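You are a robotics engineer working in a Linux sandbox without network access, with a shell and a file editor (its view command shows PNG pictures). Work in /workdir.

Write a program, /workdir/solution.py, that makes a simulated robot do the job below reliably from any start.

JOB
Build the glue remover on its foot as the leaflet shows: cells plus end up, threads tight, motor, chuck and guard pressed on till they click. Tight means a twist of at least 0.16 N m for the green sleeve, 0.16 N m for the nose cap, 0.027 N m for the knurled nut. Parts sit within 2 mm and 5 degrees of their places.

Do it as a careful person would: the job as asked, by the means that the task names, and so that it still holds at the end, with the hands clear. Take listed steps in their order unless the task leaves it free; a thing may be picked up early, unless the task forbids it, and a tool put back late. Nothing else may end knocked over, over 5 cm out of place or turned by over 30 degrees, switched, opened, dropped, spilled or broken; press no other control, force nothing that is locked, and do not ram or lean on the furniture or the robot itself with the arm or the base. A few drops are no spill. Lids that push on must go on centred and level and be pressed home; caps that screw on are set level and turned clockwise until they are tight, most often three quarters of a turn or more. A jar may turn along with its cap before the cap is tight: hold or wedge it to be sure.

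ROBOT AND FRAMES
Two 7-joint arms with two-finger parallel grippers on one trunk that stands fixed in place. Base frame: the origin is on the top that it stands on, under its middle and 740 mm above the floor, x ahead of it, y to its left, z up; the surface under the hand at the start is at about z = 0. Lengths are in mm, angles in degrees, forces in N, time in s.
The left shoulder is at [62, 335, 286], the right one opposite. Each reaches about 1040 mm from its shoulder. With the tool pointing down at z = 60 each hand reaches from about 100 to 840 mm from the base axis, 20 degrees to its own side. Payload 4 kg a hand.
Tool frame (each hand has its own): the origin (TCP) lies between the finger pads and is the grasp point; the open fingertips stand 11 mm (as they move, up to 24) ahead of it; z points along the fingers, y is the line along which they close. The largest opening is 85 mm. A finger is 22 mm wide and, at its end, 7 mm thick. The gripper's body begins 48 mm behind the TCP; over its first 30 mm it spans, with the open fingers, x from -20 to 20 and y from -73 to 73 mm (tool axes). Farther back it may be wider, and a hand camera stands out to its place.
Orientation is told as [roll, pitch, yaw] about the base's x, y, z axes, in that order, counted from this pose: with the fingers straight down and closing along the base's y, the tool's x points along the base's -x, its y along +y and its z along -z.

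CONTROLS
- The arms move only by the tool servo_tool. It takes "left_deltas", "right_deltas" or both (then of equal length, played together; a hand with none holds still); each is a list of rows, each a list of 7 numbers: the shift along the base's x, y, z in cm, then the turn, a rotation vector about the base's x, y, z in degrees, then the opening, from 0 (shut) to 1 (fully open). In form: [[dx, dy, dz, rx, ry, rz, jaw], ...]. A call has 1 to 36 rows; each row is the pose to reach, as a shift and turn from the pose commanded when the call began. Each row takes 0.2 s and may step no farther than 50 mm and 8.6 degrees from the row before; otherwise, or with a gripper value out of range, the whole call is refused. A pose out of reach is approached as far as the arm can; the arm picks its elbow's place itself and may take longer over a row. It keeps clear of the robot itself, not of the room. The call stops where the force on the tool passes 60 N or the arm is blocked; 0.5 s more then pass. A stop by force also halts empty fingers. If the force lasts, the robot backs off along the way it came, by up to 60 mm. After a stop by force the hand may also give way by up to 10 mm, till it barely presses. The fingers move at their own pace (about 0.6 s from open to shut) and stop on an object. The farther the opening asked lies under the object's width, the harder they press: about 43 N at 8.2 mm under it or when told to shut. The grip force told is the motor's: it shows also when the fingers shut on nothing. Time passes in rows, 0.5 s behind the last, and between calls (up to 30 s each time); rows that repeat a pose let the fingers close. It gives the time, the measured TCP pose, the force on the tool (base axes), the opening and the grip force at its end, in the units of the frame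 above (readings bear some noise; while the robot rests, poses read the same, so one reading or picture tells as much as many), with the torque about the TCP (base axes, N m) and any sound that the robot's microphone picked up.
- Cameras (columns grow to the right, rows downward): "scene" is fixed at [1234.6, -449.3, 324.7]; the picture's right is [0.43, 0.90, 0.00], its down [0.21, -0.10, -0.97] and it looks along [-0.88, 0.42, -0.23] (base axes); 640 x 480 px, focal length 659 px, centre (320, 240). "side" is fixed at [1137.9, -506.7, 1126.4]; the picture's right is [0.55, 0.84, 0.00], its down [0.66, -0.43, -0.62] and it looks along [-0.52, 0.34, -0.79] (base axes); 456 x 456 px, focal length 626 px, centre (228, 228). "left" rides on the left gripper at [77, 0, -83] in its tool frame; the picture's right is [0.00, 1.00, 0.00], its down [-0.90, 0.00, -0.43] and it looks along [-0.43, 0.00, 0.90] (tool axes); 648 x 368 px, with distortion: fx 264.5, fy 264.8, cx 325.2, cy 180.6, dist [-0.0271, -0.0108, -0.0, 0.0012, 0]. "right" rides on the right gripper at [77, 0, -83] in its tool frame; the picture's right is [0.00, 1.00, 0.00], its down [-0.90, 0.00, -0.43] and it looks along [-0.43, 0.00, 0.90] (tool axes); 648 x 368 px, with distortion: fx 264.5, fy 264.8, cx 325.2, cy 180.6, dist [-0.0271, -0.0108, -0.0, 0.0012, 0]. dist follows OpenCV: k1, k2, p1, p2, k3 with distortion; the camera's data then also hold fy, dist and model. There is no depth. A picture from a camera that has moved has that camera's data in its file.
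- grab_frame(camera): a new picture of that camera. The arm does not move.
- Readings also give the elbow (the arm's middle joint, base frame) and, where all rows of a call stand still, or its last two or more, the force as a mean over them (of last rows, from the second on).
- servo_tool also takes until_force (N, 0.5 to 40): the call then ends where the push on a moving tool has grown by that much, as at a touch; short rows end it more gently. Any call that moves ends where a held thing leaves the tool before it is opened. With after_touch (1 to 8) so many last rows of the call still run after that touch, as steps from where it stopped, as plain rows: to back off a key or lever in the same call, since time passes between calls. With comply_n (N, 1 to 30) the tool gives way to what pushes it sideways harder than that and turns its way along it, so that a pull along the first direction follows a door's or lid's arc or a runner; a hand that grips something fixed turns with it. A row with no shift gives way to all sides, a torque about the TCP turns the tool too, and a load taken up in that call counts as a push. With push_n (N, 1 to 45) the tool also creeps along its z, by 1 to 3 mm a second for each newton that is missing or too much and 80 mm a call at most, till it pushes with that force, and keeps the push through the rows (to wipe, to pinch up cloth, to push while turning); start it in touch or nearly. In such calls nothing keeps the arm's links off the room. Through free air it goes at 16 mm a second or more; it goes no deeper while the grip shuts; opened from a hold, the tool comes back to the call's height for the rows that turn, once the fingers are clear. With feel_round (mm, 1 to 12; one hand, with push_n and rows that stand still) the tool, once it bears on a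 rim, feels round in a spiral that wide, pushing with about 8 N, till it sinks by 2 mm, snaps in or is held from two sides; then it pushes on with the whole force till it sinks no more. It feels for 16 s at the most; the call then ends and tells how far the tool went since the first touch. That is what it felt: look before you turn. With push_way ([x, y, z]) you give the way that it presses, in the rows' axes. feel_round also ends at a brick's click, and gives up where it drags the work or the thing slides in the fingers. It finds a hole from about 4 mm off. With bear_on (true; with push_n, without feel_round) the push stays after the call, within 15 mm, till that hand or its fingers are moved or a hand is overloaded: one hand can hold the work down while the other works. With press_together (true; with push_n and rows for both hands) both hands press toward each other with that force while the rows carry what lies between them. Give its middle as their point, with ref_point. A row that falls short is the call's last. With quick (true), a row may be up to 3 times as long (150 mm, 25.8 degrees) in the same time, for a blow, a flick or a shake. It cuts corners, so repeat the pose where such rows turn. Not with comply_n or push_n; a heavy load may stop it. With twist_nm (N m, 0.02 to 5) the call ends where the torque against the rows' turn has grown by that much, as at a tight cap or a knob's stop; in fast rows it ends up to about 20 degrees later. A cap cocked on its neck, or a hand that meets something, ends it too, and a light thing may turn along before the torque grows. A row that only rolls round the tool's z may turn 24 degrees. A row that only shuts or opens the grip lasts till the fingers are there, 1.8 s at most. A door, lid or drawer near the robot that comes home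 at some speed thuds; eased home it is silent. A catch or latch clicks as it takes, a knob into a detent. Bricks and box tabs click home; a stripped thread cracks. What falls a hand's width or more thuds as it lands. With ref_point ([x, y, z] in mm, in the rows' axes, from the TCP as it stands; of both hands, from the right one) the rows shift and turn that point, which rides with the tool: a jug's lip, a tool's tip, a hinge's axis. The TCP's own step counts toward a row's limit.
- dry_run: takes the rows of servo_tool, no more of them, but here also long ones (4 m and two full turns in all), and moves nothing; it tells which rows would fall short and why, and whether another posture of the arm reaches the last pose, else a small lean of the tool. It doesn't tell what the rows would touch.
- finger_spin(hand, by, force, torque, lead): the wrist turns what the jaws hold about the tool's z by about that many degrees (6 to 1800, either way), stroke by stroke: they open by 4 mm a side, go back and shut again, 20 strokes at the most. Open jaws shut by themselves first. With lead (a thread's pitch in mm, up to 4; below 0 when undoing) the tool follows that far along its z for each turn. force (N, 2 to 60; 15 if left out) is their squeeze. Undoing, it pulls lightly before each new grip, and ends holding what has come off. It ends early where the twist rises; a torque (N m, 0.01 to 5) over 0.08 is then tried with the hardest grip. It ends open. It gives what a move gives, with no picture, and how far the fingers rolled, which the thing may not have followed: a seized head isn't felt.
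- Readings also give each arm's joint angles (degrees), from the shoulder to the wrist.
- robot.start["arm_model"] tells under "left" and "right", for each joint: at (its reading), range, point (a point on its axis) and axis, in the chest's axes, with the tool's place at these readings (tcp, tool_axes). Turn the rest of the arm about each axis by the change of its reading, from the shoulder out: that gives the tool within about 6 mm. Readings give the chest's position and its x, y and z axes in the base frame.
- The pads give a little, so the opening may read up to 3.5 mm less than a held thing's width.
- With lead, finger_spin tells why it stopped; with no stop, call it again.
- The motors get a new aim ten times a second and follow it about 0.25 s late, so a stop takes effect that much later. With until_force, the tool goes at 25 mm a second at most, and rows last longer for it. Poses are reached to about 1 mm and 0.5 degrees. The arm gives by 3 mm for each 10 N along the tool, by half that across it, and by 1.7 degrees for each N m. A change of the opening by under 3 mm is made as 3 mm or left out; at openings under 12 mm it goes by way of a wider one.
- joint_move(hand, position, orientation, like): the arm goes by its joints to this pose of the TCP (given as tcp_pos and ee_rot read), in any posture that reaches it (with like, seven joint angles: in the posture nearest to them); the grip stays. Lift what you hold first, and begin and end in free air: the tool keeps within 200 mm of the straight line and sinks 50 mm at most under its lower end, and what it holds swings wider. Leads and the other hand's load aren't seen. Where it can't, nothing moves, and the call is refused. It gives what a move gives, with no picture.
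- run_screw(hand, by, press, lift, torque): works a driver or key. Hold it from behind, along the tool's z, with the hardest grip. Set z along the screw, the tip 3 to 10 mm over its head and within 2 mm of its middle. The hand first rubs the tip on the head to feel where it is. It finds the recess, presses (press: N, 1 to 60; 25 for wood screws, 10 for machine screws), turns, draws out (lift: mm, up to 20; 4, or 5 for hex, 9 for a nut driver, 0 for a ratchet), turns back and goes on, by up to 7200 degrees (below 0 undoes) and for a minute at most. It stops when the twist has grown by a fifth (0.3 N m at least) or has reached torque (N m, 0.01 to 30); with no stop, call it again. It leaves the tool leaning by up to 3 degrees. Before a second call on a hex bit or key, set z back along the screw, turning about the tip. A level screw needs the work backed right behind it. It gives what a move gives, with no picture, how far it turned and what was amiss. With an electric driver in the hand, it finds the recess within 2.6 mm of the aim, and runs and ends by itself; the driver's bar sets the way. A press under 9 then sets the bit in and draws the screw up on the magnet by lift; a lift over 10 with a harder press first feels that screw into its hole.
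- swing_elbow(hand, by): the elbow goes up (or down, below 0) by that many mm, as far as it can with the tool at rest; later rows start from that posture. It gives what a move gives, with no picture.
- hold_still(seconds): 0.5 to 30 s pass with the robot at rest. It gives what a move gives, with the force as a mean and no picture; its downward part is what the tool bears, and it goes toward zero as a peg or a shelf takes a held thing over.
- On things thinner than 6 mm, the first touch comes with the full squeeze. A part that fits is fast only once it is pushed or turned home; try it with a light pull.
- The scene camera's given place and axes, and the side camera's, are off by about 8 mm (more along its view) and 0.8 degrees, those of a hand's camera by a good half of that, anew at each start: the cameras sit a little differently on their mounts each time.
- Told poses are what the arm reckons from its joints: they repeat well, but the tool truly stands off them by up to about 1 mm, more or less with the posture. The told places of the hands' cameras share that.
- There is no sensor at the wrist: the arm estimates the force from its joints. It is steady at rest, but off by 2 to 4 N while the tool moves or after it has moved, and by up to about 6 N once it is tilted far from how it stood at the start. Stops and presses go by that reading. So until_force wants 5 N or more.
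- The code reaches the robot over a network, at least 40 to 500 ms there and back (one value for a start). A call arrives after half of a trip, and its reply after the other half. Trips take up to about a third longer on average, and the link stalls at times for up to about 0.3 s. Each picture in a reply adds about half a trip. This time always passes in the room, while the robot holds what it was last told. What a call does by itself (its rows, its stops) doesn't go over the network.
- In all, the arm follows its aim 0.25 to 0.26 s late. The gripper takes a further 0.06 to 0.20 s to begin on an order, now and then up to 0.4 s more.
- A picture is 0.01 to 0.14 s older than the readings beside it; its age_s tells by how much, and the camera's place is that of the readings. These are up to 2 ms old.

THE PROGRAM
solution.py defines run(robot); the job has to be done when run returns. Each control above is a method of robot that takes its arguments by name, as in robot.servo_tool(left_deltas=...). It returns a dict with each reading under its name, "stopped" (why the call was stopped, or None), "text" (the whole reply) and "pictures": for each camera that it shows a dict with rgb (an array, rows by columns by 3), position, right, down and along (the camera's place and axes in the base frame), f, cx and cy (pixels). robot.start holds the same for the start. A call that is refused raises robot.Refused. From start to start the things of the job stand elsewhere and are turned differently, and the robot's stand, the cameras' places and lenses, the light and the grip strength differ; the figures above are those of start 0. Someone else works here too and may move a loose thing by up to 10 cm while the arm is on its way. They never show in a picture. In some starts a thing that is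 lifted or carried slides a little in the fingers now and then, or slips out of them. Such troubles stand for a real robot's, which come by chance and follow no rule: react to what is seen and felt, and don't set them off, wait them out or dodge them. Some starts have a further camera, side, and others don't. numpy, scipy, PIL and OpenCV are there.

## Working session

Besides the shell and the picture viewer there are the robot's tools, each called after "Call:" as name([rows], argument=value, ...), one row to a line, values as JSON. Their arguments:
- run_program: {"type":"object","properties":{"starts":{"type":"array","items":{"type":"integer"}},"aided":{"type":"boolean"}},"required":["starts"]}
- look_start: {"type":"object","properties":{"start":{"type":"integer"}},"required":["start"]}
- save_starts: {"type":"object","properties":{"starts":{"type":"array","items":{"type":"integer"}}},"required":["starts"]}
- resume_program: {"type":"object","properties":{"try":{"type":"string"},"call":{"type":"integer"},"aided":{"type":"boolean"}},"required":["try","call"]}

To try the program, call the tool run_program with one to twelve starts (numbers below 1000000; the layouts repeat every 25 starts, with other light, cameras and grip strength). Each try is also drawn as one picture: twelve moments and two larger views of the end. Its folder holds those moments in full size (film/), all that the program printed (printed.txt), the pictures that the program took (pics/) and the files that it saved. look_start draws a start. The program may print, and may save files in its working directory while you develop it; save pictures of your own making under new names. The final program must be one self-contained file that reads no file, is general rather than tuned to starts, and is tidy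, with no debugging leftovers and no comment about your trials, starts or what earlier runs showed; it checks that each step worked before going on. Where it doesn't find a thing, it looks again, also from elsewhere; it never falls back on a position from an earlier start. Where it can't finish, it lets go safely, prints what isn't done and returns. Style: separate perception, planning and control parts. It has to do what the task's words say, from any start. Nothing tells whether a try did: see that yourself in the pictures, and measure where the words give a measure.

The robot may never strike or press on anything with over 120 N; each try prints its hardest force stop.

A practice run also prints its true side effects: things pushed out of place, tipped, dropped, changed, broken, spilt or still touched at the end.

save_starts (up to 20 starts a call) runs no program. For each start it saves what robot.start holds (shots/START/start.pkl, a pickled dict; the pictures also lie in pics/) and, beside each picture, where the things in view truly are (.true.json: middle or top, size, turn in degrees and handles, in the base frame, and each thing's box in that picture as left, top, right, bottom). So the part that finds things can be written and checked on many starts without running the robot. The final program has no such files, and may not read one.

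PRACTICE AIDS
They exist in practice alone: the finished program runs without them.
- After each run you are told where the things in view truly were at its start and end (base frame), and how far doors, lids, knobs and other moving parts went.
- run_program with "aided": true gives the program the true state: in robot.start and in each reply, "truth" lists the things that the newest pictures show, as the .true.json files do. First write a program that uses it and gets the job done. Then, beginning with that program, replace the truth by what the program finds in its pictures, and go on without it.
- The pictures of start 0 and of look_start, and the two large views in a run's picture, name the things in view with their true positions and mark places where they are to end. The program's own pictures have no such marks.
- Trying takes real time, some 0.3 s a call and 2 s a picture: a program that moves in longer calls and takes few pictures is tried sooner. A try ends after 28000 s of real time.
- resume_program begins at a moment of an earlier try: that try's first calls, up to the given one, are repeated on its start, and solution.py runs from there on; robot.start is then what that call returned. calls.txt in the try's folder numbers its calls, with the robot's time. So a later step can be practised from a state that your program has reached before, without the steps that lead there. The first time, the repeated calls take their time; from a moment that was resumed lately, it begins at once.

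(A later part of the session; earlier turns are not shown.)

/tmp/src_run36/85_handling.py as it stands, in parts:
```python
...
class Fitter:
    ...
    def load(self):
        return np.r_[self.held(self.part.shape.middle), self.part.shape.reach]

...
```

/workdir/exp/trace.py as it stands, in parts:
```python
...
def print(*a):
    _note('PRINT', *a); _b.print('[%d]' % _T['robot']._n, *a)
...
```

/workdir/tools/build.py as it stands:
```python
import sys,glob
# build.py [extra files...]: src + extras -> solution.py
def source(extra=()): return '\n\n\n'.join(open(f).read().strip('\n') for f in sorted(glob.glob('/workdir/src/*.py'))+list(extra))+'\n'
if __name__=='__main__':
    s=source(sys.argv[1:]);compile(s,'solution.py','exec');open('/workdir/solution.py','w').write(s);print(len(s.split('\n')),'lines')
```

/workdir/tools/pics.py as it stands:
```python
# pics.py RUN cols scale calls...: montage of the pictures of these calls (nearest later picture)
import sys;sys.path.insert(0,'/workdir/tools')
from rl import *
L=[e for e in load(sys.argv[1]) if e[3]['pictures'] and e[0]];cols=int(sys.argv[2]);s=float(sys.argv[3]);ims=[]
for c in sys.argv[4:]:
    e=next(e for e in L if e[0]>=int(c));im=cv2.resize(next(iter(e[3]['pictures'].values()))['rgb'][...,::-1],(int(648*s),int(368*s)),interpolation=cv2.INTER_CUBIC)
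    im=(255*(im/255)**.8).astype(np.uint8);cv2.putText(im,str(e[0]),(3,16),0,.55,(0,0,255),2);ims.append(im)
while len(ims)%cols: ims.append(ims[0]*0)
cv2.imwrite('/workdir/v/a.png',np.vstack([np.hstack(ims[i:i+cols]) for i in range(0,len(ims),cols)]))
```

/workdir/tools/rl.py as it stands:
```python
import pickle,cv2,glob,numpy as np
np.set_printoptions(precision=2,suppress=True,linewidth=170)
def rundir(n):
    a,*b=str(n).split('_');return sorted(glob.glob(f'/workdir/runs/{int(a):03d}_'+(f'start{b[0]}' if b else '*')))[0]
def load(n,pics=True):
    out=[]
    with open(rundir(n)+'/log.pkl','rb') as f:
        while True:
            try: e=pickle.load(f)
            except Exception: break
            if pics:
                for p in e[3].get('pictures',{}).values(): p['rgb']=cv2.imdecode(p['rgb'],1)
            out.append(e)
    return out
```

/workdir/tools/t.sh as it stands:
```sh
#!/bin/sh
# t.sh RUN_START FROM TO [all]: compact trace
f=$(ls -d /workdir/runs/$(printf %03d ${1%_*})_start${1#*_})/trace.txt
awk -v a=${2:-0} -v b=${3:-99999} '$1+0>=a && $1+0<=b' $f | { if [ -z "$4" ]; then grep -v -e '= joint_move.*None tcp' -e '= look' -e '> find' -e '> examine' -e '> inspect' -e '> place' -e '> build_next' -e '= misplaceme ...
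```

Call:
run_program(starts=[8,12,14,2,15,16,17,18,19,20,21,22], aided=true)

```text
start 8: the program ran to its end; ended at 2028 s after 696 calls; force stops 0; side effects: none; picture: runs/037_start8/film.png
truly, at the start (base frame, mm): purple cell middle [546.0, 48.0, 18.0], turned 25.0 degrees; purple cell middle [457.0, -257.0, 18.0], turned -24.0 degrees; contact bridge middle [301.0, -242.0, 8.0], turned -172.0 degrees; round board middle [580.0, -200.0, 27.0], turned 11.0 degrees; motor cup middle [158.0, 169.0, 8.0], turned -93.0 degrees; steel rod middle [737.0, -168.0, 28.0], turned 11.0 degrees; silver motor middle [611.0, 85.0, 14.0], turned 129.0 degrees; green sleeve middle [159.0, -41.0, 23.0], turned -73.0 degrees; nose cap middle [481.0, 120.0, 10.0], turned -136.0 degrees; brass chuck middle [589.0, -37.0, 6.0], turned -92.0 degrees; knurled nut middle [455.0, 51.0, 6.0], turned -134.0 degrees; rod guard middle [447.0, -108.0, 10.0], turned -46.0 degrees; leaflet middle [467.0, 310.0, 133.0], turned -4.0 degrees; parts block middle [653.0, -185.0, 13.0], turned 11.0 degrees
truly, at the end (base frame, mm): purple cell middle [510.0, -35.0, 36.0], turned 17.0 degrees; purple cell middle [491.0, -35.0, 36.0], turned 2.0 degrees; contact bridge middle [500.0, -35.0, 57.0], turned 177.0 degrees; round board middle [500.0, -35.0, 59.0], turned -4.0 degrees; motor cup middle [500.0, -35.0, 66.0], turned 175.0 degrees; silver motor middle [500.0, -35.0, 95.0], turned -72.0 degrees; green sleeve middle [500.0, -35.0, 61.0], turned -178.0 degrees; nose cap middle [500.0, -35.0, 104.0], turned -145.0 degrees; brass chuck middle [500.0, -35.0, 126.0], turned 128.0 degrees; knurled nut middle [500.0, -35.0, 136.0], turned 168.0 degrees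; rod guard middle [500.0, -35.0, 145.0], turned 179.0 degrees
[526] Setback: the knurled nut doesn't sit right
[593] Setback: the knurled nut doesn't sit right
[637] Setback: the rod guard slipped out of the fingers
[696] The glue remover is built.
clock 2028 calls 696 cpu 159

start 12: the program ran to its end; ended at 1432 s after 575 calls; force stops 0; side effects: none; picture: runs/037_start12/film.png
truly, at the start (base frame, mm): purple cell middle [274.0, 46.0, 18.0], turned -103.0 degrees; purple cell middle [282.0, 121.0, 18.0], turned 146.0 degrees; contact bridge middle [390.0, 125.0, 8.0], turned -29.0 degrees; round board middle [591.0, -203.0, 27.0], turned 30.0 degrees; motor cup middle [375.0, -74.0, 8.0], turned -138.0 degrees; steel rod middle [730.0, -123.0, 28.0], turned 30.0 degrees; silver motor middle [425.0, 15.0, 14.0], turned -93.0 degrees; green sleeve middle [282.0, -134.0, 23.0], turned -36.0 degrees; nose cap middle [416.0, -170.0, 10.0], turned 116.0 degrees; brass chuck middle [605.0, -247.0, 6.0], turned -141.0 degrees; knurled nut middle [739.0, 81.0, 6.0], turned 129.0 degrees; rod guard middle [600.0, -4.0, 10.0], turned -164.0 degrees; leaflet middle [455.0, 317.0, 133.0], turned 3.0 degrees; parts block middle [656.0, -165.0, 13.0], turned 30.0 degrees
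truly, at the end (base frame, mm): purple cell middle [490.0, -35.0, 36.0], turned -130.0 degrees; purple cell middle [509.0, -35.0, 36.0], turned 107.0 degrees; contact bridge middle [500.0, -35.0, 57.0], turned -3.0 degrees; round board middle [500.0, -34.0, 59.0], turned -2.0 degrees; motor cup middle [500.0, -35.0, 66.0], turned 175.0 degrees; silver motor middle [500.0, -35.0, 95.0], turned -111.0 degrees; green sleeve middle [500.0, -35.0, 61.0], turned 137.0 degrees; nose cap middle [500.0, -35.0, 104.0], turned 112.0 degrees; brass chuck middle [500.0, -35.0, 126.0], turned 111.0 degrees; rod guard middle [500.0, -35.0, 145.0], turned -151.0 degrees
[575] The glue remover is built.
clock 1432 calls 575 cpu 139

start 14: the program ran to its end; ended at 1863 s after 743 calls; force stops 0; side effects: none; picture: runs/037_start14/film.png
truly, at the start (base frame, mm): purple cell middle [410.0, -31.0, 18.0], turned -153.0 degrees; purple cell middle [143.0, -78.0, 18.0], turned -68.0 degrees; contact bridge middle [222.0, 2.0, 8.0], turned -49.0 degrees; round board middle [621.0, -92.0, 27.0], turned -10.0 degrees; motor cup middle [443.0, 116.0, 8.0], turned -101.0 degrees; steel rod middle [779.0, -118.0, 28.0], turned -10.0 degrees; silver motor middle [536.0, -223.0, 14.0], turned -75.0 degrees; green sleeve middle [535.0, 52.0, 23.0], turned -80.0 degrees; nose cap middle [530.0, -129.0, 10.0], turned 79.0 degrees; brass chuck middle [426.0, 40.0, 6.0], turned -35.0 degrees; knurled nut middle [432.0, -88.0, 6.0], turned 79.0 degrees; rod guard middle [642.0, 36.0, 10.0], turned -90.0 degrees; leaflet middle [492.0, 296.0, 133.0], turned 1.0 degrees; parts block middle [695.0, -104.0, 13.0], turned -10.0 degrees
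truly, at the end (base frame, mm): purple cell middle [510.0, -35.0, 36.0], turned -139.0 degrees; purple cell middle [490.0, -35.0, 36.0], turned -111.0 degrees; contact bridge middle [500.0, -35.0, 57.0], turned -3.0 degrees; round board middle [500.0, -35.0, 59.0], turned -3.0 degrees; motor cup middle [500.0, -34.0, 66.0], turned 175.0 degrees; silver motor middle [500.0, -34.0, 95.0], turned 138.0 degrees; green sleeve middle [500.0, -35.0, 61.0], turned -179.0 degrees; nose cap middle [500.0, -35.0, 104.0], turned 102.0 degrees; brass chuck middle [500.0, -34.0, 126.0], turned 101.0 degrees; knurled nut middle [500.0, -34.0, 136.0], turned 15.0 degrees; rod guard middle [500.0, -35.0, 145.0], turned -148.0 degrees
[96] Setback: the second cell slipped out of the fingers
[433] Setback: the right arm was stopped on its way: stopped (right hand): the held thing left the tool; the commanded pose is now the measured one
[434] While putting a part back: the brass chuck slipped out of the fingers
[454] Setback: the right arm was stopped on its way: stopped (right hand): the held thing left the tool; the commanded pose is now the measured one
[455] While putting a part back: the brass chuck slipped out of the fingers
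[496] Setback: the brass chuck slipped out of the fingers
[608] Setback: the knurled nut slipped out of the fingers
[743] The glue remover is built.
clock 1863 calls 743 cpu 175

start 2: the program ran to its end; ended at 1385 s after 572 calls; force stops 0; side effects: none; picture: runs/037_start2/film.png
truly, at the start (base frame, mm): purple cell middle [402.0, -129.0, 18.0], turned 99.0 degrees; purple cell middle [165.0, -38.0, 18.0], turned -143.0 degrees; contact bridge middle [468.0, 75.0, 8.0], turned 134.0 degrees; round board middle [644.0, -23.0, 27.0], turned -5.0 degrees; motor cup middle [175.0, 101.0, 8.0], turned 144.0 degrees; steel rod middle [803.0, -36.0, 28.0], turned -5.0 degrees; silver motor middle [591.0, 95.0, 14.0], turned -25.0 degrees; green sleeve middle [337.0, -33.0, 23.0], turned -11.0 degrees; nose cap middle [587.0, -256.0, 10.0], turned -84.0 degrees; brass chuck middle [540.0, -165.0, 6.0], turned -144.0 degrees; knurled nut middle [798.0, -147.0, 6.0], turned 139.0 degrees; rod guard middle [551.0, 17.0, 10.0], turned 82.0 degrees; leaflet middle [604.0, 247.0, 133.0], turned 1.0 degrees; parts block middle [719.0, -29.0, 13.0], turned -5.0 degrees
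truly, at the end (base frame, mm): purple cell middle [509.0, -35.0, 36.0], turned 129.0 degrees; purple cell middle [490.0, -35.0, 36.0], turned 169.0 degrees; contact bridge middle [500.0, -35.0, 57.0], turned -180.0 degrees; round board middle [642.0, -13.0, 2.0], turned -14.0 degrees; motor cup middle [175.0, 101.0, 8.0], turned 144.0 degrees; steel rod middle [798.0, -43.0, 28.0], turned 6.0 degrees; silver motor middle [591.0, 95.0, 14.0], turned -25.0 degrees; green sleeve middle [337.0, -33.0, 23.0], turned -11.0 degrees; nose cap middle [587.0, -256.0, 10.0], turned -84.0 degrees; brass chuck middle [540.0, -165.0, 6.0], turned -144.0 degrees; knurled nut middle [798.0, -147.0, 6.0], turned 139.0 degrees; rod guard middle [431.0, -266.0, 10.0], turned 60.0 degrees
[162] Setback: the fingers shut to 3.9 mm on the round board
[179] Setback: the round board is no longer where it was
[336] Setback: the round board is nowhere to be seen
[358] Setback: the fingers shut to 0.0 mm on the round board
[459] Setback: the round board is nowhere to be seen
[480] Setback: there is no way to take hold of the round board
[508] Setback: the fingertips didn't come to rest beside the round board
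[528] Setback: the fingertips didn't come to rest beside the round board
[548] Setback: the fingertips didn't come to rest beside the round board
[568] Setback: the fingertips didn't come to rest beside the round board
[569] Giving up: too many setbacks
[572] Not built: round board, motor cup, motor, green sleeve, nose cap, brass chuck, steel rod, knurled nut, rod guard
clock 1385 calls 572 cpu 291

start 15: the program ran to its end; ended at 1822 s after 730 calls; force stops 0; side effects: none; picture: runs/037_start15/film.png
truly, at the start (base frame, mm): purple cell middle [559.0, -28.0, 18.0], turned -101.0 degrees; purple cell middle [837.0, -28.0, 18.0], turned -89.0 degrees; contact bridge middle [788.0, -7.0, 8.0], turned 176.0 degrees; round board middle [490.0, 75.0, 27.0], turned -180.0 degrees; motor cup middle [573.0, 155.0, 8.0], turned 23.0 degrees; steel rod middle [330.0, 74.0, 28.0], turned -180.0 degrees; silver motor middle [621.0, -34.0, 14.0], turned -38.0 degrees; green sleeve middle [942.0, 145.0, 23.0], turned 164.0 degrees; nose cap middle [398.0, -12.0, 10.0], turned -35.0 degrees; brass chuck middle [459.0, -50.0, 6.0], turned -4.0 degrees; knurled nut middle [573.0, 81.0, 7.0], turned -1.0 degrees; rod guard middle [555.0, 258.0, 10.0], turned -68.0 degrees; parts block middle [415.0, 75.0, 13.0], turned -180.0 degrees; leaflet middle [580.0, -211.0, 133.0], turned 180.0 degrees
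truly, at the end (base frame, mm): purple cell middle [590.0, 35.0, 36.0], turned -109.0 degrees; purple cell middle [610.0, 35.0, 36.0], turned -94.0 degrees; contact bridge middle [600.0, 35.0, 57.0], turned 177.0 degrees; round board middle [600.0, 35.0, 59.0], turned -2.0 degrees; motor cup middle [600.0, 35.0, 66.0], turned -4.0 degrees; silver motor middle [600.0, 35.0, 95.0], turned 129.0 degrees; green sleeve middle [600.0, 35.0, 61.0], turned -150.0 degrees; nose cap middle [600.0, 35.0, 104.0], turned 8.0 degrees; brass chuck middle [600.0, 35.0, 126.0], turned 136.0 degrees; knurled nut middle [600.0, 35.0, 136.0], turned -170.0 degrees; rod guard middle [600.0, 35.0, 145.0], turned 62.0 degrees
[286] Setback: the motor cup is no longer where it was
[730] The glue remover is built.
clock 1822 calls 730 cpu 169

start 16: the program ran to its end; ended at 1634 s after 591 calls; force stops 0; side effects: none; picture: runs/037_start16/film.png
truly, at the start (base frame, mm): purple cell middle [495.0, -125.0, 18.0], turned -62.0 degrees; purple cell middle [394.0, 130.0, 18.0], turned 180.0 degrees; contact bridge middle [185.0, -167.0, 8.0], turned 98.0 degrees; round board middle [606.0, -152.0, 27.0], turned 20.0 degrees; motor cup middle [291.0, -136.0, 8.0], turned 169.0 degrees; steel rod middle [756.0, -98.0, 28.0], turned 20.0 degrees; silver motor middle [361.0, -75.0, 14.0], turned 22.0 degrees; green sleeve middle [330.0, 28.0, 23.0], turned -167.0 degrees; nose cap middle [724.0, 69.0, 10.0], turned 30.0 degrees; brass chuck middle [817.0, -12.0, 6.0], turned -94.0 degrees; knurled nut middle [590.0, 80.0, 6.0], turned 166.0 degrees; rod guard middle [600.0, -5.0, 10.0], turned -23.0 degrees; leaflet middle [503.0, 295.0, 133.0], turned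 -4.0 degrees; parts block middle [676.0, -127.0, 13.0], turned 20.0 degrees
truly, at the end (base frame, mm): purple cell middle [510.0, -35.0, 36.0], turned -35.0 degrees; purple cell middle [490.0, -35.0, 36.0], turned 152.0 degrees; contact bridge middle [500.0, -35.0, 57.0], turned -3.0 degrees; round board middle [500.0, -34.0, 59.0], turned -2.0 degrees; motor cup middle [500.0, -35.0, 66.0], turned 175.0 degrees; silver motor middle [500.0, -35.0, 95.0], turned 170.0 degrees; green sleeve middle [500.0, -35.0, 61.0], turned -179.0 degrees; nose cap middle [500.0, -35.0, 104.0], turned -1.0 degrees; brass chuck middle [500.0, -35.0, 126.0], turned 108.0 degrees; knurled nut middle [500.0, -35.0, 136.0], turned 116.0 degrees; rod guard middle [500.0, -35.0, 145.0], turned 59.0 degrees
[591] The glue remover is built.
clock 1633 calls 591 cpu 150

start 17: the program ran to its end; ended at 1648 s after 582 calls; force stops 0; side effects: none; picture: runs/037_start17/film.png
truly, at the start (base frame, mm): purple cell middle [208.0, 100.0, 18.0], turned -40.0 degrees; purple cell middle [457.0, 114.0, 18.0], turned -133.0 degrees; contact bridge middle [413.0, -9.0, 8.0], turned -137.0 degrees; round board middle [205.0, -120.0, 27.0], turned -84.0 degrees; motor cup middle [36.0, 175.0, 8.0], turned -90.0 degrees; steel rod middle [223.0, -279.0, 28.0], turned -84.0 degrees; silver motor middle [119.0, 85.0, 14.0], turned 72.0 degrees; green sleeve middle [214.0, 212.0, 23.0], turned -173.0 degrees; nose cap middle [349.0, 232.0, 10.0], turned 83.0 degrees; brass chuck middle [299.0, 129.0, 6.0], turned 138.0 degrees; knurled nut middle [312.0, 33.0, 6.0], turned 158.0 degrees; rod guard middle [371.0, -362.0, 10.0], turned 121.0 degrees; leaflet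 middle [611.0, 81.0, 133.0], turned -92.0 degrees; parts block middle [213.0, -195.0, 13.0], turned -84.0 degrees
truly, at the end (base frame, mm): purple cell middle [265.0, -10.0, 36.0], turned -72.0 degrees; purple cell middle [265.0, 10.0, 36.0], turned -125.0 degrees; contact bridge middle [265.0, 0.0, 57.0], turned -93.0 degrees; round board middle [265.0, 0.0, 59.0], turned -93.0 degrees; motor cup middle [265.0, 0.0, 66.0], turned -95.0 degrees; silver motor middle [265.0, 0.0, 95.0], turned -44.0 degrees; green sleeve middle [265.0, 0.0, 61.0], turned -30.0 degrees; nose cap middle [265.0, 0.0, 104.0], turned 92.0 degrees; brass chuck middle [265.0, 0.0, 126.0], turned -95.0 degrees; knurled nut middle [265.0, 0.0, 136.0], turned 125.0 degrees; rod guard middle [265.0, 0.0, 145.0], turned -120.0 degrees
[211] Setback: the motor cup doesn't sit right
[582] The glue remover is built.
clock 1648 calls 582 cpu 147

start 18: the program ran to its end; ended at 1596 s after 640 calls; force stops 0; side effects: none; picture: runs/037_start18/film.png
truly, at the start (base frame, mm): purple cell middle [404.0, 207.0, 18.0], turned 30.0 degrees; purple cell middle [191.0, 342.0, 18.0], turned -94.0 degrees; contact bridge middle [457.0, 340.0, 8.0], turned -178.0 degrees; round board middle [262.0, 38.0, 27.0], turned -92.0 degrees; motor cup middle [284.0, 530.0, 8.0], turned -43.0 degrees; steel rod middle [259.0, -122.0, 28.0], turned -92.0 degrees; silver motor middle [427.0, -27.0, 14.0], turned 85.0 degrees; green sleeve middle [438.0, 103.0, 23.0], turned -114.0 degrees; nose cap middle [183.0, 168.0, 10.0], turned 142.0 degrees; brass chuck middle [215.0, -184.0, 6.0], turned -70.0 degrees; knurled nut middle [201.0, 50.0, 6.0], turned 140.0 degrees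; rod guard middle [434.0, -110.0, 10.0], turned 142.0 degrees; leaflet middle [619.0, 252.0, 133.0], turned -92.0 degrees; parts block middle [260.0, -37.0, 13.0], turned -92.0 degrees
truly, at the end (base frame, mm): purple cell middle [315.0, 140.0, 36.0], turned 27.0 degrees; purple cell middle [315.0, 159.0, 36.0], turned -101.0 degrees; contact bridge middle [315.0, 150.0, 57.0], turned 87.0 degrees; round board middle [316.0, 150.0, 59.0], turned -93.0 degrees; motor cup middle [315.0, 150.0, 66.0], turned -95.0 degrees; steel rod middle [315.0, 150.0, 149.0], turned -105.0 degrees; silver motor middle [315.0, 150.0, 95.0], turned -71.0 degrees; green sleeve middle [315.0, 150.0, 61.0], turned -90.0 degrees; nose cap middle [315.0, 150.0, 104.0], turned 140.0 degrees; brass chuck middle [315.0, 150.0, 126.0], turned -60.0 degrees; knurled nut middle [315.0, 150.0, 136.0], turned 121.0 degrees; rod guard middle [315.0, 150.0, 145.0], turned -148.0 degrees
[640] The glue remover is built.
clock 1596 calls 640 cpu 164

start 19: the program ran to its end; ended at 1723 s after 649 calls; force stops 0; side effects: none; picture: runs/037_start19/film.png
truly, at the start (base frame, mm): purple cell middle [436.0, -122.0, 18.0], turned -60.0 degrees; purple cell middle [278.0, -17.0, 18.0], turned -2.0 degrees; contact bridge middle [287.0, 205.0, 8.0], turned -151.0 degrees; round board middle [511.0, -235.0, 27.0], turned 31.0 degrees; motor cup middle [363.0, -134.0, 8.0], turned 30.0 degrees; steel rod middle [647.0, -151.0, 28.0], turned 31.0 degrees; silver motor middle [459.0, 34.0, 14.0], turned 78.0 degrees; green sleeve middle [146.0, -54.0, 23.0], turned 54.0 degrees; nose cap middle [414.0, -43.0, 10.0], turned 71.0 degrees; brass chuck middle [473.0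, -100.0, 6.0], turned -42.0 degrees; knurled nut middle [711.0, -164.0, 6.0], turned 19.0 degrees; rod guard middle [547.0, 56.0, 10.0], turned -38.0 degrees; leaflet middle [599.0, 283.0, 133.0], turned 10.0 degrees; parts block middle [575.0, -196.0, 13.0], turned 31.0 degrees
truly, at the end (base frame, mm): purple cell middle [490.0, -35.0, 36.0], turned -43.0 degrees; purple cell middle [510.0, -35.0, 36.0], turned -59.0 degrees; contact bridge middle [500.0, -35.0, 57.0], turned 177.0 degrees; round board middle [500.0, -35.0, 59.0], turned -3.0 degrees; motor cup middle [500.0, -35.0, 66.0], turned -5.0 degrees; silver motor middle [500.0, -35.0, 95.0], turned -150.0 degrees; green sleeve middle [500.0, -35.0, 61.0], turned 151.0 degrees; nose cap middle [500.0, -35.0, 104.0], turned 50.0 degrees; brass chuck middle [500.0, -35.0, 126.0], turned 71.0 degrees; knurled nut middle [500.0, -35.0, 136.0], turned 21.0 degrees; rod guard middle [500.0, -35.0, 145.0], turned 80.0 degrees
[649] The glue remover is built.
clock 1723 calls 649 cpu 154

start 20: the program ran to its end; ended at 1677 s after 628 calls; force stops 0; side effects: none; picture: runs/037_start20/film.png
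truly, at the start (base frame, mm): purple cell middle [625.0, -233.0, 18.0], turned -119.0 degrees; purple cell middle [497.0, 75.0, 18.0], turned 35.0 degrees; contact bridge middle [446.0, -137.0, 8.0], turned -67.0 degrees; round board middle [590.0, -67.0, 27.0], turned -1.0 degrees; motor cup middle [291.0, -7.0, 8.0], turned 15.0 degrees; steel rod middle [750.0, -69.0, 28.0], turned -1.0 degrees; silver motor middle [550.0, -186.0, 14.0], turned -110.0 degrees; green sleeve middle [236.0, 110.0, 23.0], turned 71.0 degrees; nose cap middle [331.0, 61.0, 10.0], turned -86.0 degrees; brass chuck middle [809.0, 80.0, 6.0], turned -5.0 degrees; knurled nut middle [537.0, 50.0, 6.0], turned -90.0 degrees; rod guard middle [846.0, 88.0, 10.0], turned -35.0 degrees; leaflet middle [440.0, 306.0, 133.0], turned 5.0 degrees; parts block middle [665.0, -68.0, 13.0], turned -1.0 degrees
truly, at the end (base frame, mm): purple cell middle [510.0, -35.0, 36.0], turned -72.0 degrees; purple cell middle [491.0, -35.0, 36.0], turned 39.0 degrees; contact bridge middle [500.0, -35.0, 57.0], turned -3.0 degrees; round board middle [500.0, -35.0, 59.0], turned -2.0 degrees; motor cup middle [500.0, -35.0, 66.0], turned -4.0 degrees; silver motor middle [500.0, -35.0, 95.0], turned -100.0 degrees; green sleeve middle [500.0, -35.0, 61.0], turned -59.0 degrees; nose cap middle [500.0, -35.0, 104.0], turned -126.0 degrees; brass chuck middle [500.0, -35.0, 126.0], turned 124.0 degrees; knurled nut middle [500.0, -35.0, 136.0], turned -124.0 degrees; rod guard middle [500.0, -35.0, 145.0], turned 56.0 degrees
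[628] The glue remover is built.
clock 1677 calls 628 cpu 140

start 21: the program ran to its end; ended at 1442 s after 594 calls; force stops 0; side effects: none; picture: runs/037_start21/film.png
truly, at the start (base frame, mm): purple cell middle [267.0, -34.0, 18.0], turned -112.0 degrees; purple cell middle [97.0, 103.0, 18.0], turned 122.0 degrees; contact bridge middle [369.0, -187.0, 8.0], turned -147.0 degrees; round board middle [501.0, -110.0, 27.0], turned 5.0 degrees; motor cup middle [197.0, -151.0, 8.0], turned 177.0 degrees; steel rod middle [660.0, -96.0, 28.0], turned 5.0 degrees; silver motor middle [324.0, 0.0, 14.0], turned 92.0 degrees; green sleeve middle [235.0, 102.0, 23.0], turned 43.0 degrees; nose cap middle [597.0, -16.0, 10.0], turned -5.0 degrees; brass chuck middle [665.0, -3.0, 6.0], turned -26.0 degrees; knurled nut middle [477.0, 30.0, 6.0], turned -12.0 degrees; rod guard middle [708.0, -202.0, 10.0], turned -139.0 degrees; parts block middle [576.0, -104.0, 13.0], turned 5.0 degrees; leaflet middle [418.0, 321.0, 133.0], turned -2.0 degrees
truly, at the end (base frame, mm): purple cell middle [410.0, -35.0, 36.0], turned -102.0 degrees; purple cell middle [390.0, -35.0, 36.0], turned 78.0 degrees; contact bridge middle [400.0, -35.0, 57.0], turned 177.0 degrees; round board middle [400.0, -34.0, 59.0], turned -3.0 degrees; motor cup middle [400.0, -35.0, 66.0], turned 175.0 degrees; silver motor middle [400.0, -35.0, 95.0], turned -15.0 degrees; green sleeve middle [400.0, -35.0, 61.0], turned 121.0 degrees; nose cap middle [400.0, -35.0, 104.0], turned 18.0 degrees; brass chuck middle [400.0, -35.0, 126.0], turned -114.0 degrees; knurled nut middle [400.0, -35.0, 136.0], turned -85.0 degrees; rod guard middle [400.0, -35.0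, 145.0], turned -151.0 degrees
[41] Setback: the motor is no longer where it was
[594] The glue remover is built.
clock 1442 calls 594 cpu 141

start 22: the program ran to its end; ended at 1536 s after 569 calls; force stops 0; side effects: none; picture: runs/037_start22/film.png
truly, at the start (base frame, mm): purple cell middle [687.0, 77.0, 18.0], turned 6.0 degrees; purple cell middle [940.0, -154.0, 18.0], turned 6.0 degrees; contact bridge middle [728.0, 183.0, 8.0], turned 133.0 degrees; round board middle [491.0, 77.0, 27.0], turned -159.0 degrees; motor cup middle [800.0, -69.0, 8.0], turned -121.0 degrees; steel rod middle [343.0, 17.0, 28.0], turned -159.0 degrees; silver motor middle [408.0, -70.0, 14.0], turned 60.0 degrees; green sleeve middle [631.0, 154.0, 23.0], turned -93.0 degrees; nose cap middle [343.0, 205.0, 10.0], turned -44.0 degrees; brass chuck middle [724.0, -70.0, 6.0], turned -170.0 degrees; knurled nut middle [453.0, 148.0, 6.0], turned -24.0 degrees; rod guard middle [627.0, -61.0, 10.0], turned 23.0 degrees; leaflet middle [570.0, -302.0, 133.0], turned -175.0 degrees; parts block middle [422.0, 49.0, 13.0], turned -159.0 degrees
truly, at the end (base frame, mm): purple cell middle [610.0, 35.0, 36.0], turned 13.0 degrees; purple cell middle [590.0, 35.0, 36.0], turned -1.0 degrees; contact bridge middle [600.0, 35.0, 57.0], turned 177.0 degrees; round board middle [600.0, 35.0, 59.0], turned 176.0 degrees; motor cup middle [600.0, 35.0, 66.0], turned 175.0 degrees; steel rod middle [600.0, 35.0, 149.0], turned 154.0 degrees; silver motor middle [600.0, 35.0, 95.0], turned 138.0 degrees; green sleeve middle [600.0, 35.0, 61.0], turned 99.0 degrees; nose cap middle [600.0, 35.0, 104.0], turned -52.0 degrees; brass chuck middle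 [600.0, 35.0, 126.0], turned 18.0 degrees; knurled nut middle [600.0, 35.0, 136.0], turned -81.0 degrees; rod guard middle [627.0, -61.0, 10.0], turned 23.0 degrees
[566] Setback: the left arm finds no way there
[566] Setback: the left arm finds no way there
[566] Setback: the left arm finds no way there
[566] Setback: the left arm finds no way there
[566] Setback: the left arm finds no way there
[566] Setback: the left arm finds no way there
[566] Setback: the left arm finds no way there
[566] Setback: the left arm finds no way there
[566] Setback: the left arm finds no way there
[566] Setback: the left arm finds no way there
[566] Giving up: too many setbacks
[569] Not built: rod guard
clock 1536 calls 569 cpu 149
```

```bash
cd /workdir; tools/t.sh 37_2 148 182; python3 tools/drops.py 37 | grep -v carries
```

```text
 149 330 = search(round board,[2],(641.2,-20.9,25.3)/ax[0.001,-0.005,1.0]/y-4.5,0.33) -> 1.07 (642.1,-22.1,25.3)/ax[-0.001,0.005,1.0]/y-4.4 
 149 330 = identify(round board,[2],(642.1,-22.1,25.3)/ax[-0.001,0.005,1.0]/y-4.4) -> (0.74,(642.1,-22.1,25.3)/ax[-0.001,0.005,1.0]/y-4.4,0.05) 
 152 342 = search(round board,[3],(642.1,-22.1,25.3)/ax[-0.001,0.005,1.0]/y-4.4,0.33) -> 1.04 (642.1,-22.0,25.3)/ax[0.005,-0.004,1.0]/y-4.5 
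 152 342 = identify(round board,[3],(642.1,-22.0,25.3)/ax[0.005,-0.004,1.0]/y-4.5) -> (0.71,(642.1,-22.0,25.3)/ax[0.007,-0.005,1.0]/y-4.5,0.04) 
 155 349 = search(round board,[4],(642.1,-22.0,25.3)/ax[0.007,-0.005,1.0]/y-4.5,0.33) -> 1.04 (642.1,-22.0,25.3)/ax[0.005,-0.004,1.0]/y-4.5 
 155 349 = identify(round board,[4],(642.1,-22.0,25.3)/ax[0.005,-0.004,1.0]/y-4.5) -> (0.71,(642.1,-22.0,25.3)/ax[0.007,-0.005,1.0]/y-4.5,0.04) 
 155 349 < examine -> True (642.1,-22.0,25.3)/ax[0.007,-0.005,1.0]/y-4.5 [5.4s]
 155 349 = plan_toward_seat(round board,[2],False) True 
 155 349 > take(round board,Carry(2.02 right w39.0 open[53.0,53.0] grasp(0.0,0.0,20.4)/ax[0.0,0.0,-1.0]/y165.0 goal(498.2,-34.1,60.8)/up/y1.0 above[28,58,0,48,0,73,133] over[34,37,0,82,0,61,132]))
 157 355 = play([3],53.00) tcp(642.5,-22.2,105.9) F[-2.0,-0.6,0.2] w53.1 
 158 357 = play([8],uf=9) tcp(642.2,-22.2,67.7) F[-1.1,-1.1,0.1] w53.1 
 160 360 = play([8],uf=7) tcp(642.1,-21.8,45.1) F[-1.3,-2.5,0.9] w53.1 
 161 362 = play([3],0) tcp(642.3,-21.4,45.4) F[-1.2,-2.1,0.5] w3.9 
 162 363 = play([3],53.00) tcp(642.3,-21.4,45.5) F[-1.2,-2.0,0.4] w53.1 
 162 363 PRINT Setback: the fingers shut to 3.9 mm on the round board
 162 363 > recover()
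 163 365 = play([3]) tcp(642.6,-21.6,80.6) F[0.4,-1.1,0.5] w53.1 
 163 365 ===== round board
 163 365 > review()
 163 365 > verify(contact bridge)
 163 365 > sits(contact bridge,50.50)
 164 366 = play([3],85.00) tcp(642.7,-21.6,80.6) F[0.4,-1.0,0.8] w85.2 
 170 376 = measure(contact bridge,[2],[49.0,51.5]) -> (0.64,(498.4,-34.1,49.4)/ax[0.002,0.004,1.0]/y0.8) 
 170 376 < inspect -> True (0.1,0.2,49.1)/ax[0.002,0.004,1.0]/y0.3 
 170 376 < sits -> True 
 170 376 < verify -> True 
 174 386 = search(round board,[2],(642.1,-22.0,25.3)/ax[0.007,-0.005,1.0]/y-4.5,0.33) -> 0.14 None 
 174 386 = identify(round board,[2],(642.1,-22.0,25.3)/ax[0.007,-0.005,1.0]/y-4.5) -> (0.42,(642.6,-8.3,20.8)/ax[0.213,-0.348,-0.913]/y170.3,0.06) [3.8s]
 174 386 < examine -> True (642.6,-8.3,20.8)/ax[0.213,-0.348,-0.913]/y170.3 [5.6s]
 174 386 = plan_toward_seat(round board,[2],False) False [2.8s]
 174 386 > take(round board,Carry(5.39 right w39.0 open[53.0,53.0] grasp(-10.2,-10.6,-15.3)/ax[0.631,0.66,0.407]/y-133.7 goal(448.1,-164.0,18.4)/ax[0.24,-0.896,0.375]/y-145.3 above[11,73,0,31,-39,92,-66] over[6
 177 399 = play([3],53.00) tcp(645.9,-14.5,100.5) F[-2.4,-0.9,-0.1] w53.1 
 178 401 = play([8],uf=9) tcp(646.3,-14.3,62.9) F[-2.4,-1.6,0.1] w53.1 
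 179 401 PRINT Setback: the round board is no longer where it was
 179 401 > recover()
 179 401 ===== round board
 179 401 > review()
 179 401 > verify(contact bridge)
 179 401 > sits(contact bridge,50.50)
 180 403 = play([3],85.00) tcp(646.2,-14.3,62.8) F[-2.4,-1.6,0.2] w85.2 
   37_12 95 SLIDE purple cell [ 0.7  0.6 24.1] -> [ 1.5  0.2 27.3] tilt 1 0 down in tool [-0. -0.  1.] [0. 0. 1.]
   37_12 474 SLIDE knurled nut [-7.3  0.8 21.4] -> [-8.9  0.3 20.2] tilt 0 1 down in tool [-0.6 -0.   0.8] [-0.6  0.   0.8]
   37_14 95 DROP purple cell carry 3 servo_tool 3.2 s at [409.4, -31.3, 101.9] None -> ([388.0, -12.0, 9.0], 90)
   37_14 380 SLIDE nose cap [-0.1 -0.2 13.5] -> [-0.5  0.4  7.3] tilt 0 1 down in tool [-0.  0.  1.] [-0. -0.  1.]
   37_14 433 DROP brass chuck carry 11 joint_move 8.2 s at [364.9, -26.4, 126.7] thud -> ([324.0, -22.0, 6.0], 90)
   37_14 454 DROP brass chuck carry 12 joint_move 8.8 s at [399.4, 63.7, 208.4] thud -> ([464.0, 23.0, 6.0], 90)
   37_14 495 DROP brass chuck carry 14 servo_tool 1.8 s at [328.3, 51.4, 35.3] None -> ([330.0, 53.0, 6.0], 90)
   37_14 607 DROP knurled nut carry 17 servo_tool 3.5 s at [330.3, -146.1, 86.0] None -> ([329.0, -147.0, 6.0], 0)
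   37_19 286 SLIDE silver motor [ 1.6  1.1 19. ] -> [ 2.4 -0.7 18.8] tilt 90 0 down in tool [ 0.7 -0.   0.7] [-0.7  0.   0.7]
   37_20 205 SLIDE silver motor [ 3.  -1.1 18.2] -> [ 1.2  0.5 18.1] tilt 90 0 down in tool [0.7 0.  0.7] [-0.7 -0.   0.7]
   37_8 258 SLIDE silver motor [-0.8 -1.  20.4] -> [ 0.7  0.1 19.4] tilt 90 1 down in tool [ 0.4 -0.   0.9] [-0.9  0.   0.4]
   37_8 314 SLIDE green sleeve [ 0.6  0.4 13.7] -> [-1.9 -0.1 13.7] tilt 90 1 down in tool [-0. -0.  1.] [-1.  0.  0.]
   37_8 636 DROP rod guard carry 16 servo_tool 4.6 s at [454.5, -174.0, 89.0] None -> ([464.0, -137.0, 10.0], 90)
```

```bash
cd /workdir && tools/t.sh 37_22 555 570 all | head -40
```

```text
 555 1478 = spin(540,(0.70,10,0.05,1.50)) -> (540.00,False) tcp(599.9,35.0,158.4) F[0.5,0.1,-0.6] w21.6 
 556 1502 = spin(540,(0.70,10,0.05,1.50)) -> (42.00,True) tcp(599.0,35.4,158.4) F[1.0,-1.8,0.7] w22.0 
 557 1513 = spin(540,(0.70,10,0.05,1.50)) -> (2.00,True) tcp(598.8,35.3,158.4) F[1.0,1.0,0.8] w22.0 
 558 1515 = play([5]) tcp(598.9,35.4,188.3) F[2.6,3.2,-0.3] w22.0 
 558 1515 < screw -> True 
 558 1515 > sits(knurled nut,132.60)
 558 1515 > inspect(knurled nut)
 559 1516 = play([3]) tcp(598.2,35.1,223.7) F[2.6,2.5,-0.2] w22.0 
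 560 1518 = play([3],85.00) tcp(598.2,35.1,223.3) F[2.1,2.0,-0.3] w85.2 
 561 1521 = joint_move([45.64,34.33,0.42,70.94,30.2,73.29,53.62]) tcp(558.1,36.1,280.2) F[1.1,1.1,1.0] w85.2 
 562 1523 = joint_move([46.16,39.38,0.0,79.39,37.3,58.46,84.61]) tcp(578.3,19.6,197.4) F[-0.2,-0.4,1.4] w85.2 
 563 1523 = look(left) -> 
 563 1523 = misplacement(knurled nut,[1]) -> [-0.39,-0.46,-0.86] 
 564 1526 = joint_move([18.96,32.76,-33.81,99.78,42.03,35.18,119.93]) tcp(496.1,-29.4,175.3) F[0.3,1.4,-1.4] w85.2 
 565 1528 = joint_move([1.98,31.59,-38.06,103.53,49.72,24.69,138.59]) tcp(576.1,46.8,197.8) F[0.1,0.7,0.1] w85.2 
 566 1528 = look(left) -> 
 566 1528 = misplacement(knurled nut,[1]) -> [-1.11,0.22,-1.32] 
 566 1528 = measure(knurled nut,[2],[130.0,132.5,135.0]) -> (0.45,(600.2,35.4,131.5)/ax[0.025,0.0,1.0]/y-179.9) 
 566 1528 < inspect -> True (-0.0,0.3,131.2)/ax[-0.025,-0.0,1.0]/y0.0 
 566 1528 < sits -> True 
 566 1528 ===== rod guard
 566 1528 > build_next()
 566 1528 > place(rod guard)
 566 1528 > find(rod guard)
 566 1528 > examine(rod guard)
 566 1528 PRINT Setback: the left arm finds no way there
 566 1528 > recover()
 566 1528 ===== rod guard
 566 1528 > build_next()
 566 1528 > review()
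 566 1528 > place(rod guard)
 566 1528 > find(rod guard)
 566 1528 > examine(rod guard)
 566 1528 PRINT Setback: the left arm finds no way there
 566 1528 > recover()
 566 1528 ===== rod guard
 566 1528 > build_next()
 566 1528 > review()
 566 1528 > place(rod guard)
 566 1528 > find(rod guard)
```

```bash
cd /workdir && python3 - <<'E'
exec(open('tools/dev.py').read())
L=load('37_2',False)
for k,name,kw,o,dt in L:
    if 140<k<580 and o.get('truth') and name=='grab_frame':
        t=[(t['name'][:5],t['centre'],t['tilt'],t['yaw']) for t in o['truth'] if t['name'] in('round board','parts block')]
        if k<185 or k in range(340,365) or k>470 and k%3==0: print(k,t)
for k in (160,161,162): print(L[k][3]['text'][:700])
E
python3 tools/pics.py 37_2 2 1 155 159 172 179
```

```text
142 [('round', [644.0, -23.0, 27.0], 0, -5.0), ('parts', [719.0, -29.0, 13.0], 0, -5.0)]
145 [('round', [644.0, -23.0, 27.0], 0, -5.0), ('parts', [719.0, -29.0, 13.0], 0, -5.0)]
147 [('round', [644.0, -23.0, 27.0], 0, -5.0), ('parts', [719.0, -29.0, 13.0], 0, -5.0)]
149 [('round', [644.0, -23.0, 27.0], 0, -5.0), ('parts', [719.0, -29.0, 13.0], 0, -5.0)]
152 [('round', [644.0, -23.0, 27.0], 0, -5.0), ('parts', [719.0, -29.0, 13.0], 0, -5.0)]
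155 [('round', [644.0, -23.0, 27.0], 0, -5.0), ('parts', [719.0, -29.0, 13.0], 0, -5.0)]
159 [('round', [644.0, -23.0, 27.0], 0, -5.0), ('parts', [719.0, -29.0, 13.0], 0, -5.0)]
167 [('round', [642.0, -13.0, 2.0], 180, -14.0), ('parts', [712.0, -52.0, 13.0], 0, 7.0)]
170 [('round', [642.0, -13.0, 2.0], 180, -14.0), ('parts', [712.0, -52.0, 13.0], 0, 7.0)]
172 [('round', [642.0, -13.0, 2.0], 180, -14.0), ('parts', [712.0, -52.0, 13.0], 0, 7.0)]
174 [('round', [642.0, -13.0, 2.0], 180, -14.0), ('parts', [712.0, -52.0, 13.0], 0, 7.0)]
179 [('round', [642.0, -13.0, 2.0], 180, -14.0), ('parts', [712.0, -52.0, 13.0], 0, 7.0)]
183 [('round', [642.0, -13.0, 2.0], 180, -14.0), ('parts', [712.0, -52.0, 13.0], 0, 7.0)]
341 [('round', [642.0, -13.0, 2.0], 180, -14.0), ('parts', [712.0, -52.0, 13.0], 0, 7.0)]
344 [('round', [642.0, -13.0, 2.0], 180, -14.0), ('parts', [712.0, -52.0, 13.0], 0, 7.0)]
346 [('round', [642.0, -13.0, 2.0], 180, -14.0), ('parts', [712.0, -52.0, 13.0], 0, 7.0)]
348 [('round', [642.0, -13.0, 2.0], 180, -14.0), ('parts', [712.0, -52.0, 13.0], 0, 7.0)]
350 [('round', [642.0, -13.0, 2.0], 180, -14.0), ('parts', [712.0, -52.0, 13.0], 0, 7.0)]
355 [('round', [642.0, -13.0, 2.0], 180, -14.0), ('parts', [712.0, -52.0, 13.0], 0, 7.0)]
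363 [('round', [642.0, -13.0, 2.0], 180, -14.0), ('parts', [712.0, -52.0, 13.0], 0, 7.0)]
480 [('round', [642.0, -13.0, 2.0], 180, -14.0), ('parts', [712.0, -52.0, 13.0], 0, 7.0)]
489 [('round', [642.0, -13.0, 2.0], 180, -14.0), ('parts', [712.0, -52.0, 13.0], 0, 7.0)]
492 [('round', [642.0, -13.0, 2.0], 180, -14.0), ('parts', [712.0, -52.0, 13.0], 0, 7.0)]
498 [('round', [642.0, -13.0, 2.0], 180, -14.0), ('parts', [712.0, -52.0, 13.0], 0, 7.0)]
501 [('round', [642.0, -13.0, 2.0], 180, -14.0), ('parts', [712.0, -52.0, 13.0], 0, 7.0)]
513 [('round', [642.0, -13.0, 2.0], 180, -14.0), ('parts', [712.0, -52.0, 13.0], 0, 7.0)]
516 [('round', [642.0, -13.0, 2.0], 180, -14.0), ('parts', [712.0, -52.0, 13.0], 0, 7.0)]
519 [('round', [642.0, -13.0, 2.0], 180, -14.0), ('parts', [712.0, -52.0, 13.0], 0, 7.0)]
522 [('round', [642.0, -13.0, 2.0], 180, -14.0), ('parts', [712.0, -52.0, 13.0], 0, 7.0)]
546 [('round', [642.0, -13.0, 2.0], 180, -14.0), ('parts', [712.0, -52.0, 13.0], 0, 7.0)]
clock: 359.9
left_tcp_pos: [322.4, 329.2, 587.9]
left_ee_rot: [-15.6, -8.9, 61.1]
left_wrist_force: [1.7, -1.1, 0.2]
left_wrist_torque: [0.2, 0.11, 0.0]
left_grip_width: 85.2
left_gripper_force: 0.0
left_joint angles: [1.1, -12.0, 0.7, 66.0, 0.3, 108.1, 120.0]
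left_elbow: [-27.0, 337.1, 697.3]
right_tcp_pos: [642.1, -21.8, 45.1]
right_ee_rot: [-0.5, 0.3, -19.4]
right_wrist_force: [-1.3, -2.5, 0.9]
right_wrist_torque: [0.42, -0.23, 0.27]
right_grip_width: 53.1
right_gripper_force: 0.1
right_joint angles: [27.0, 62.6, -2.2, 50.8, 2.3, 67.1, 131.7]
right_elbow: [394.9, -165.1, 479.1]
right joints allow a turn about the tool's z of: [330.0, -50.0]
chest position: [-0.0, 0.1, 285.8]
chest axes: [
clock: 361.9
left_tcp_pos: [322.4, 329.2, 587.9]
left_ee_rot: [-15.6, -8.9, 61.1]
left_wrist_force: [1.6, -1.1, 0.2]
left_mean force: [1.63, -1.11, 0.18]
left_wrist_torque: [0.2, 0.11, 0.0]
left_grip_width: 85.2
left_gripper_force: 0.1
left_joint angles: [1.1, -12.0, 0.7, 66.0, 0.3, 108.1, 120.0]
left_elbow: [-27.0, 337.1, 697.3]
right_tcp_pos: [642.3, -21.4, 45.4]
right_ee_rot: [-0.6, 0.5, -19.3]
right_wrist_force: [-1.2, -2.1, 0.5]
right_mean force: [-0.99, -1.95, 1.05]
right_wrist_torque: [0.32, -0.27, 0.11]
right_grip_width: 3.9
right_gripper_force: 54.9
right_joint angles: [27.0, 62.9, -2.3, 50.3, 2.2, 67.7, 131.8]
right_elbow: [396.0, -164.9, 478.0]
right joints allow a turn about the 
clock: 363.4
left_tcp_pos: [322.4, 329.2, 587.9]
left_ee_rot: [-15.6, -8.9, 61.1]
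left_wrist_force: [1.6, -1.1, 0.3]
left_mean force: [1.63, -1.1, 0.21]
left_wrist_torque: [0.21, 0.11, 0.0]
left_grip_width: 85.2
left_gripper_force: 0.0
left_joint angles: [1.1, -12.0, 0.7, 66.0, 0.3, 108.1, 120.0]
left_elbow: [-27.0, 337.1, 697.3]
right_tcp_pos: [642.3, -21.4, 45.5]
right_ee_rot: [-0.6, 0.5, -19.3]
right_wrist_force: [-1.2, -2.0, 0.4]
right_mean force: [-1.19, -2.02, 0.49]
right_wrist_torque: [0.29, -0.28, 0.09]
right_grip_width: 53.1
right_gripper_force: 0.0
right_joint angles: [27.0, 62.8, -2.3, 50.3, 2.2, 67.7, 131.8]
right_elbow: [396.0, -164.9, 478.0]
right joints allow a turn about the 
```

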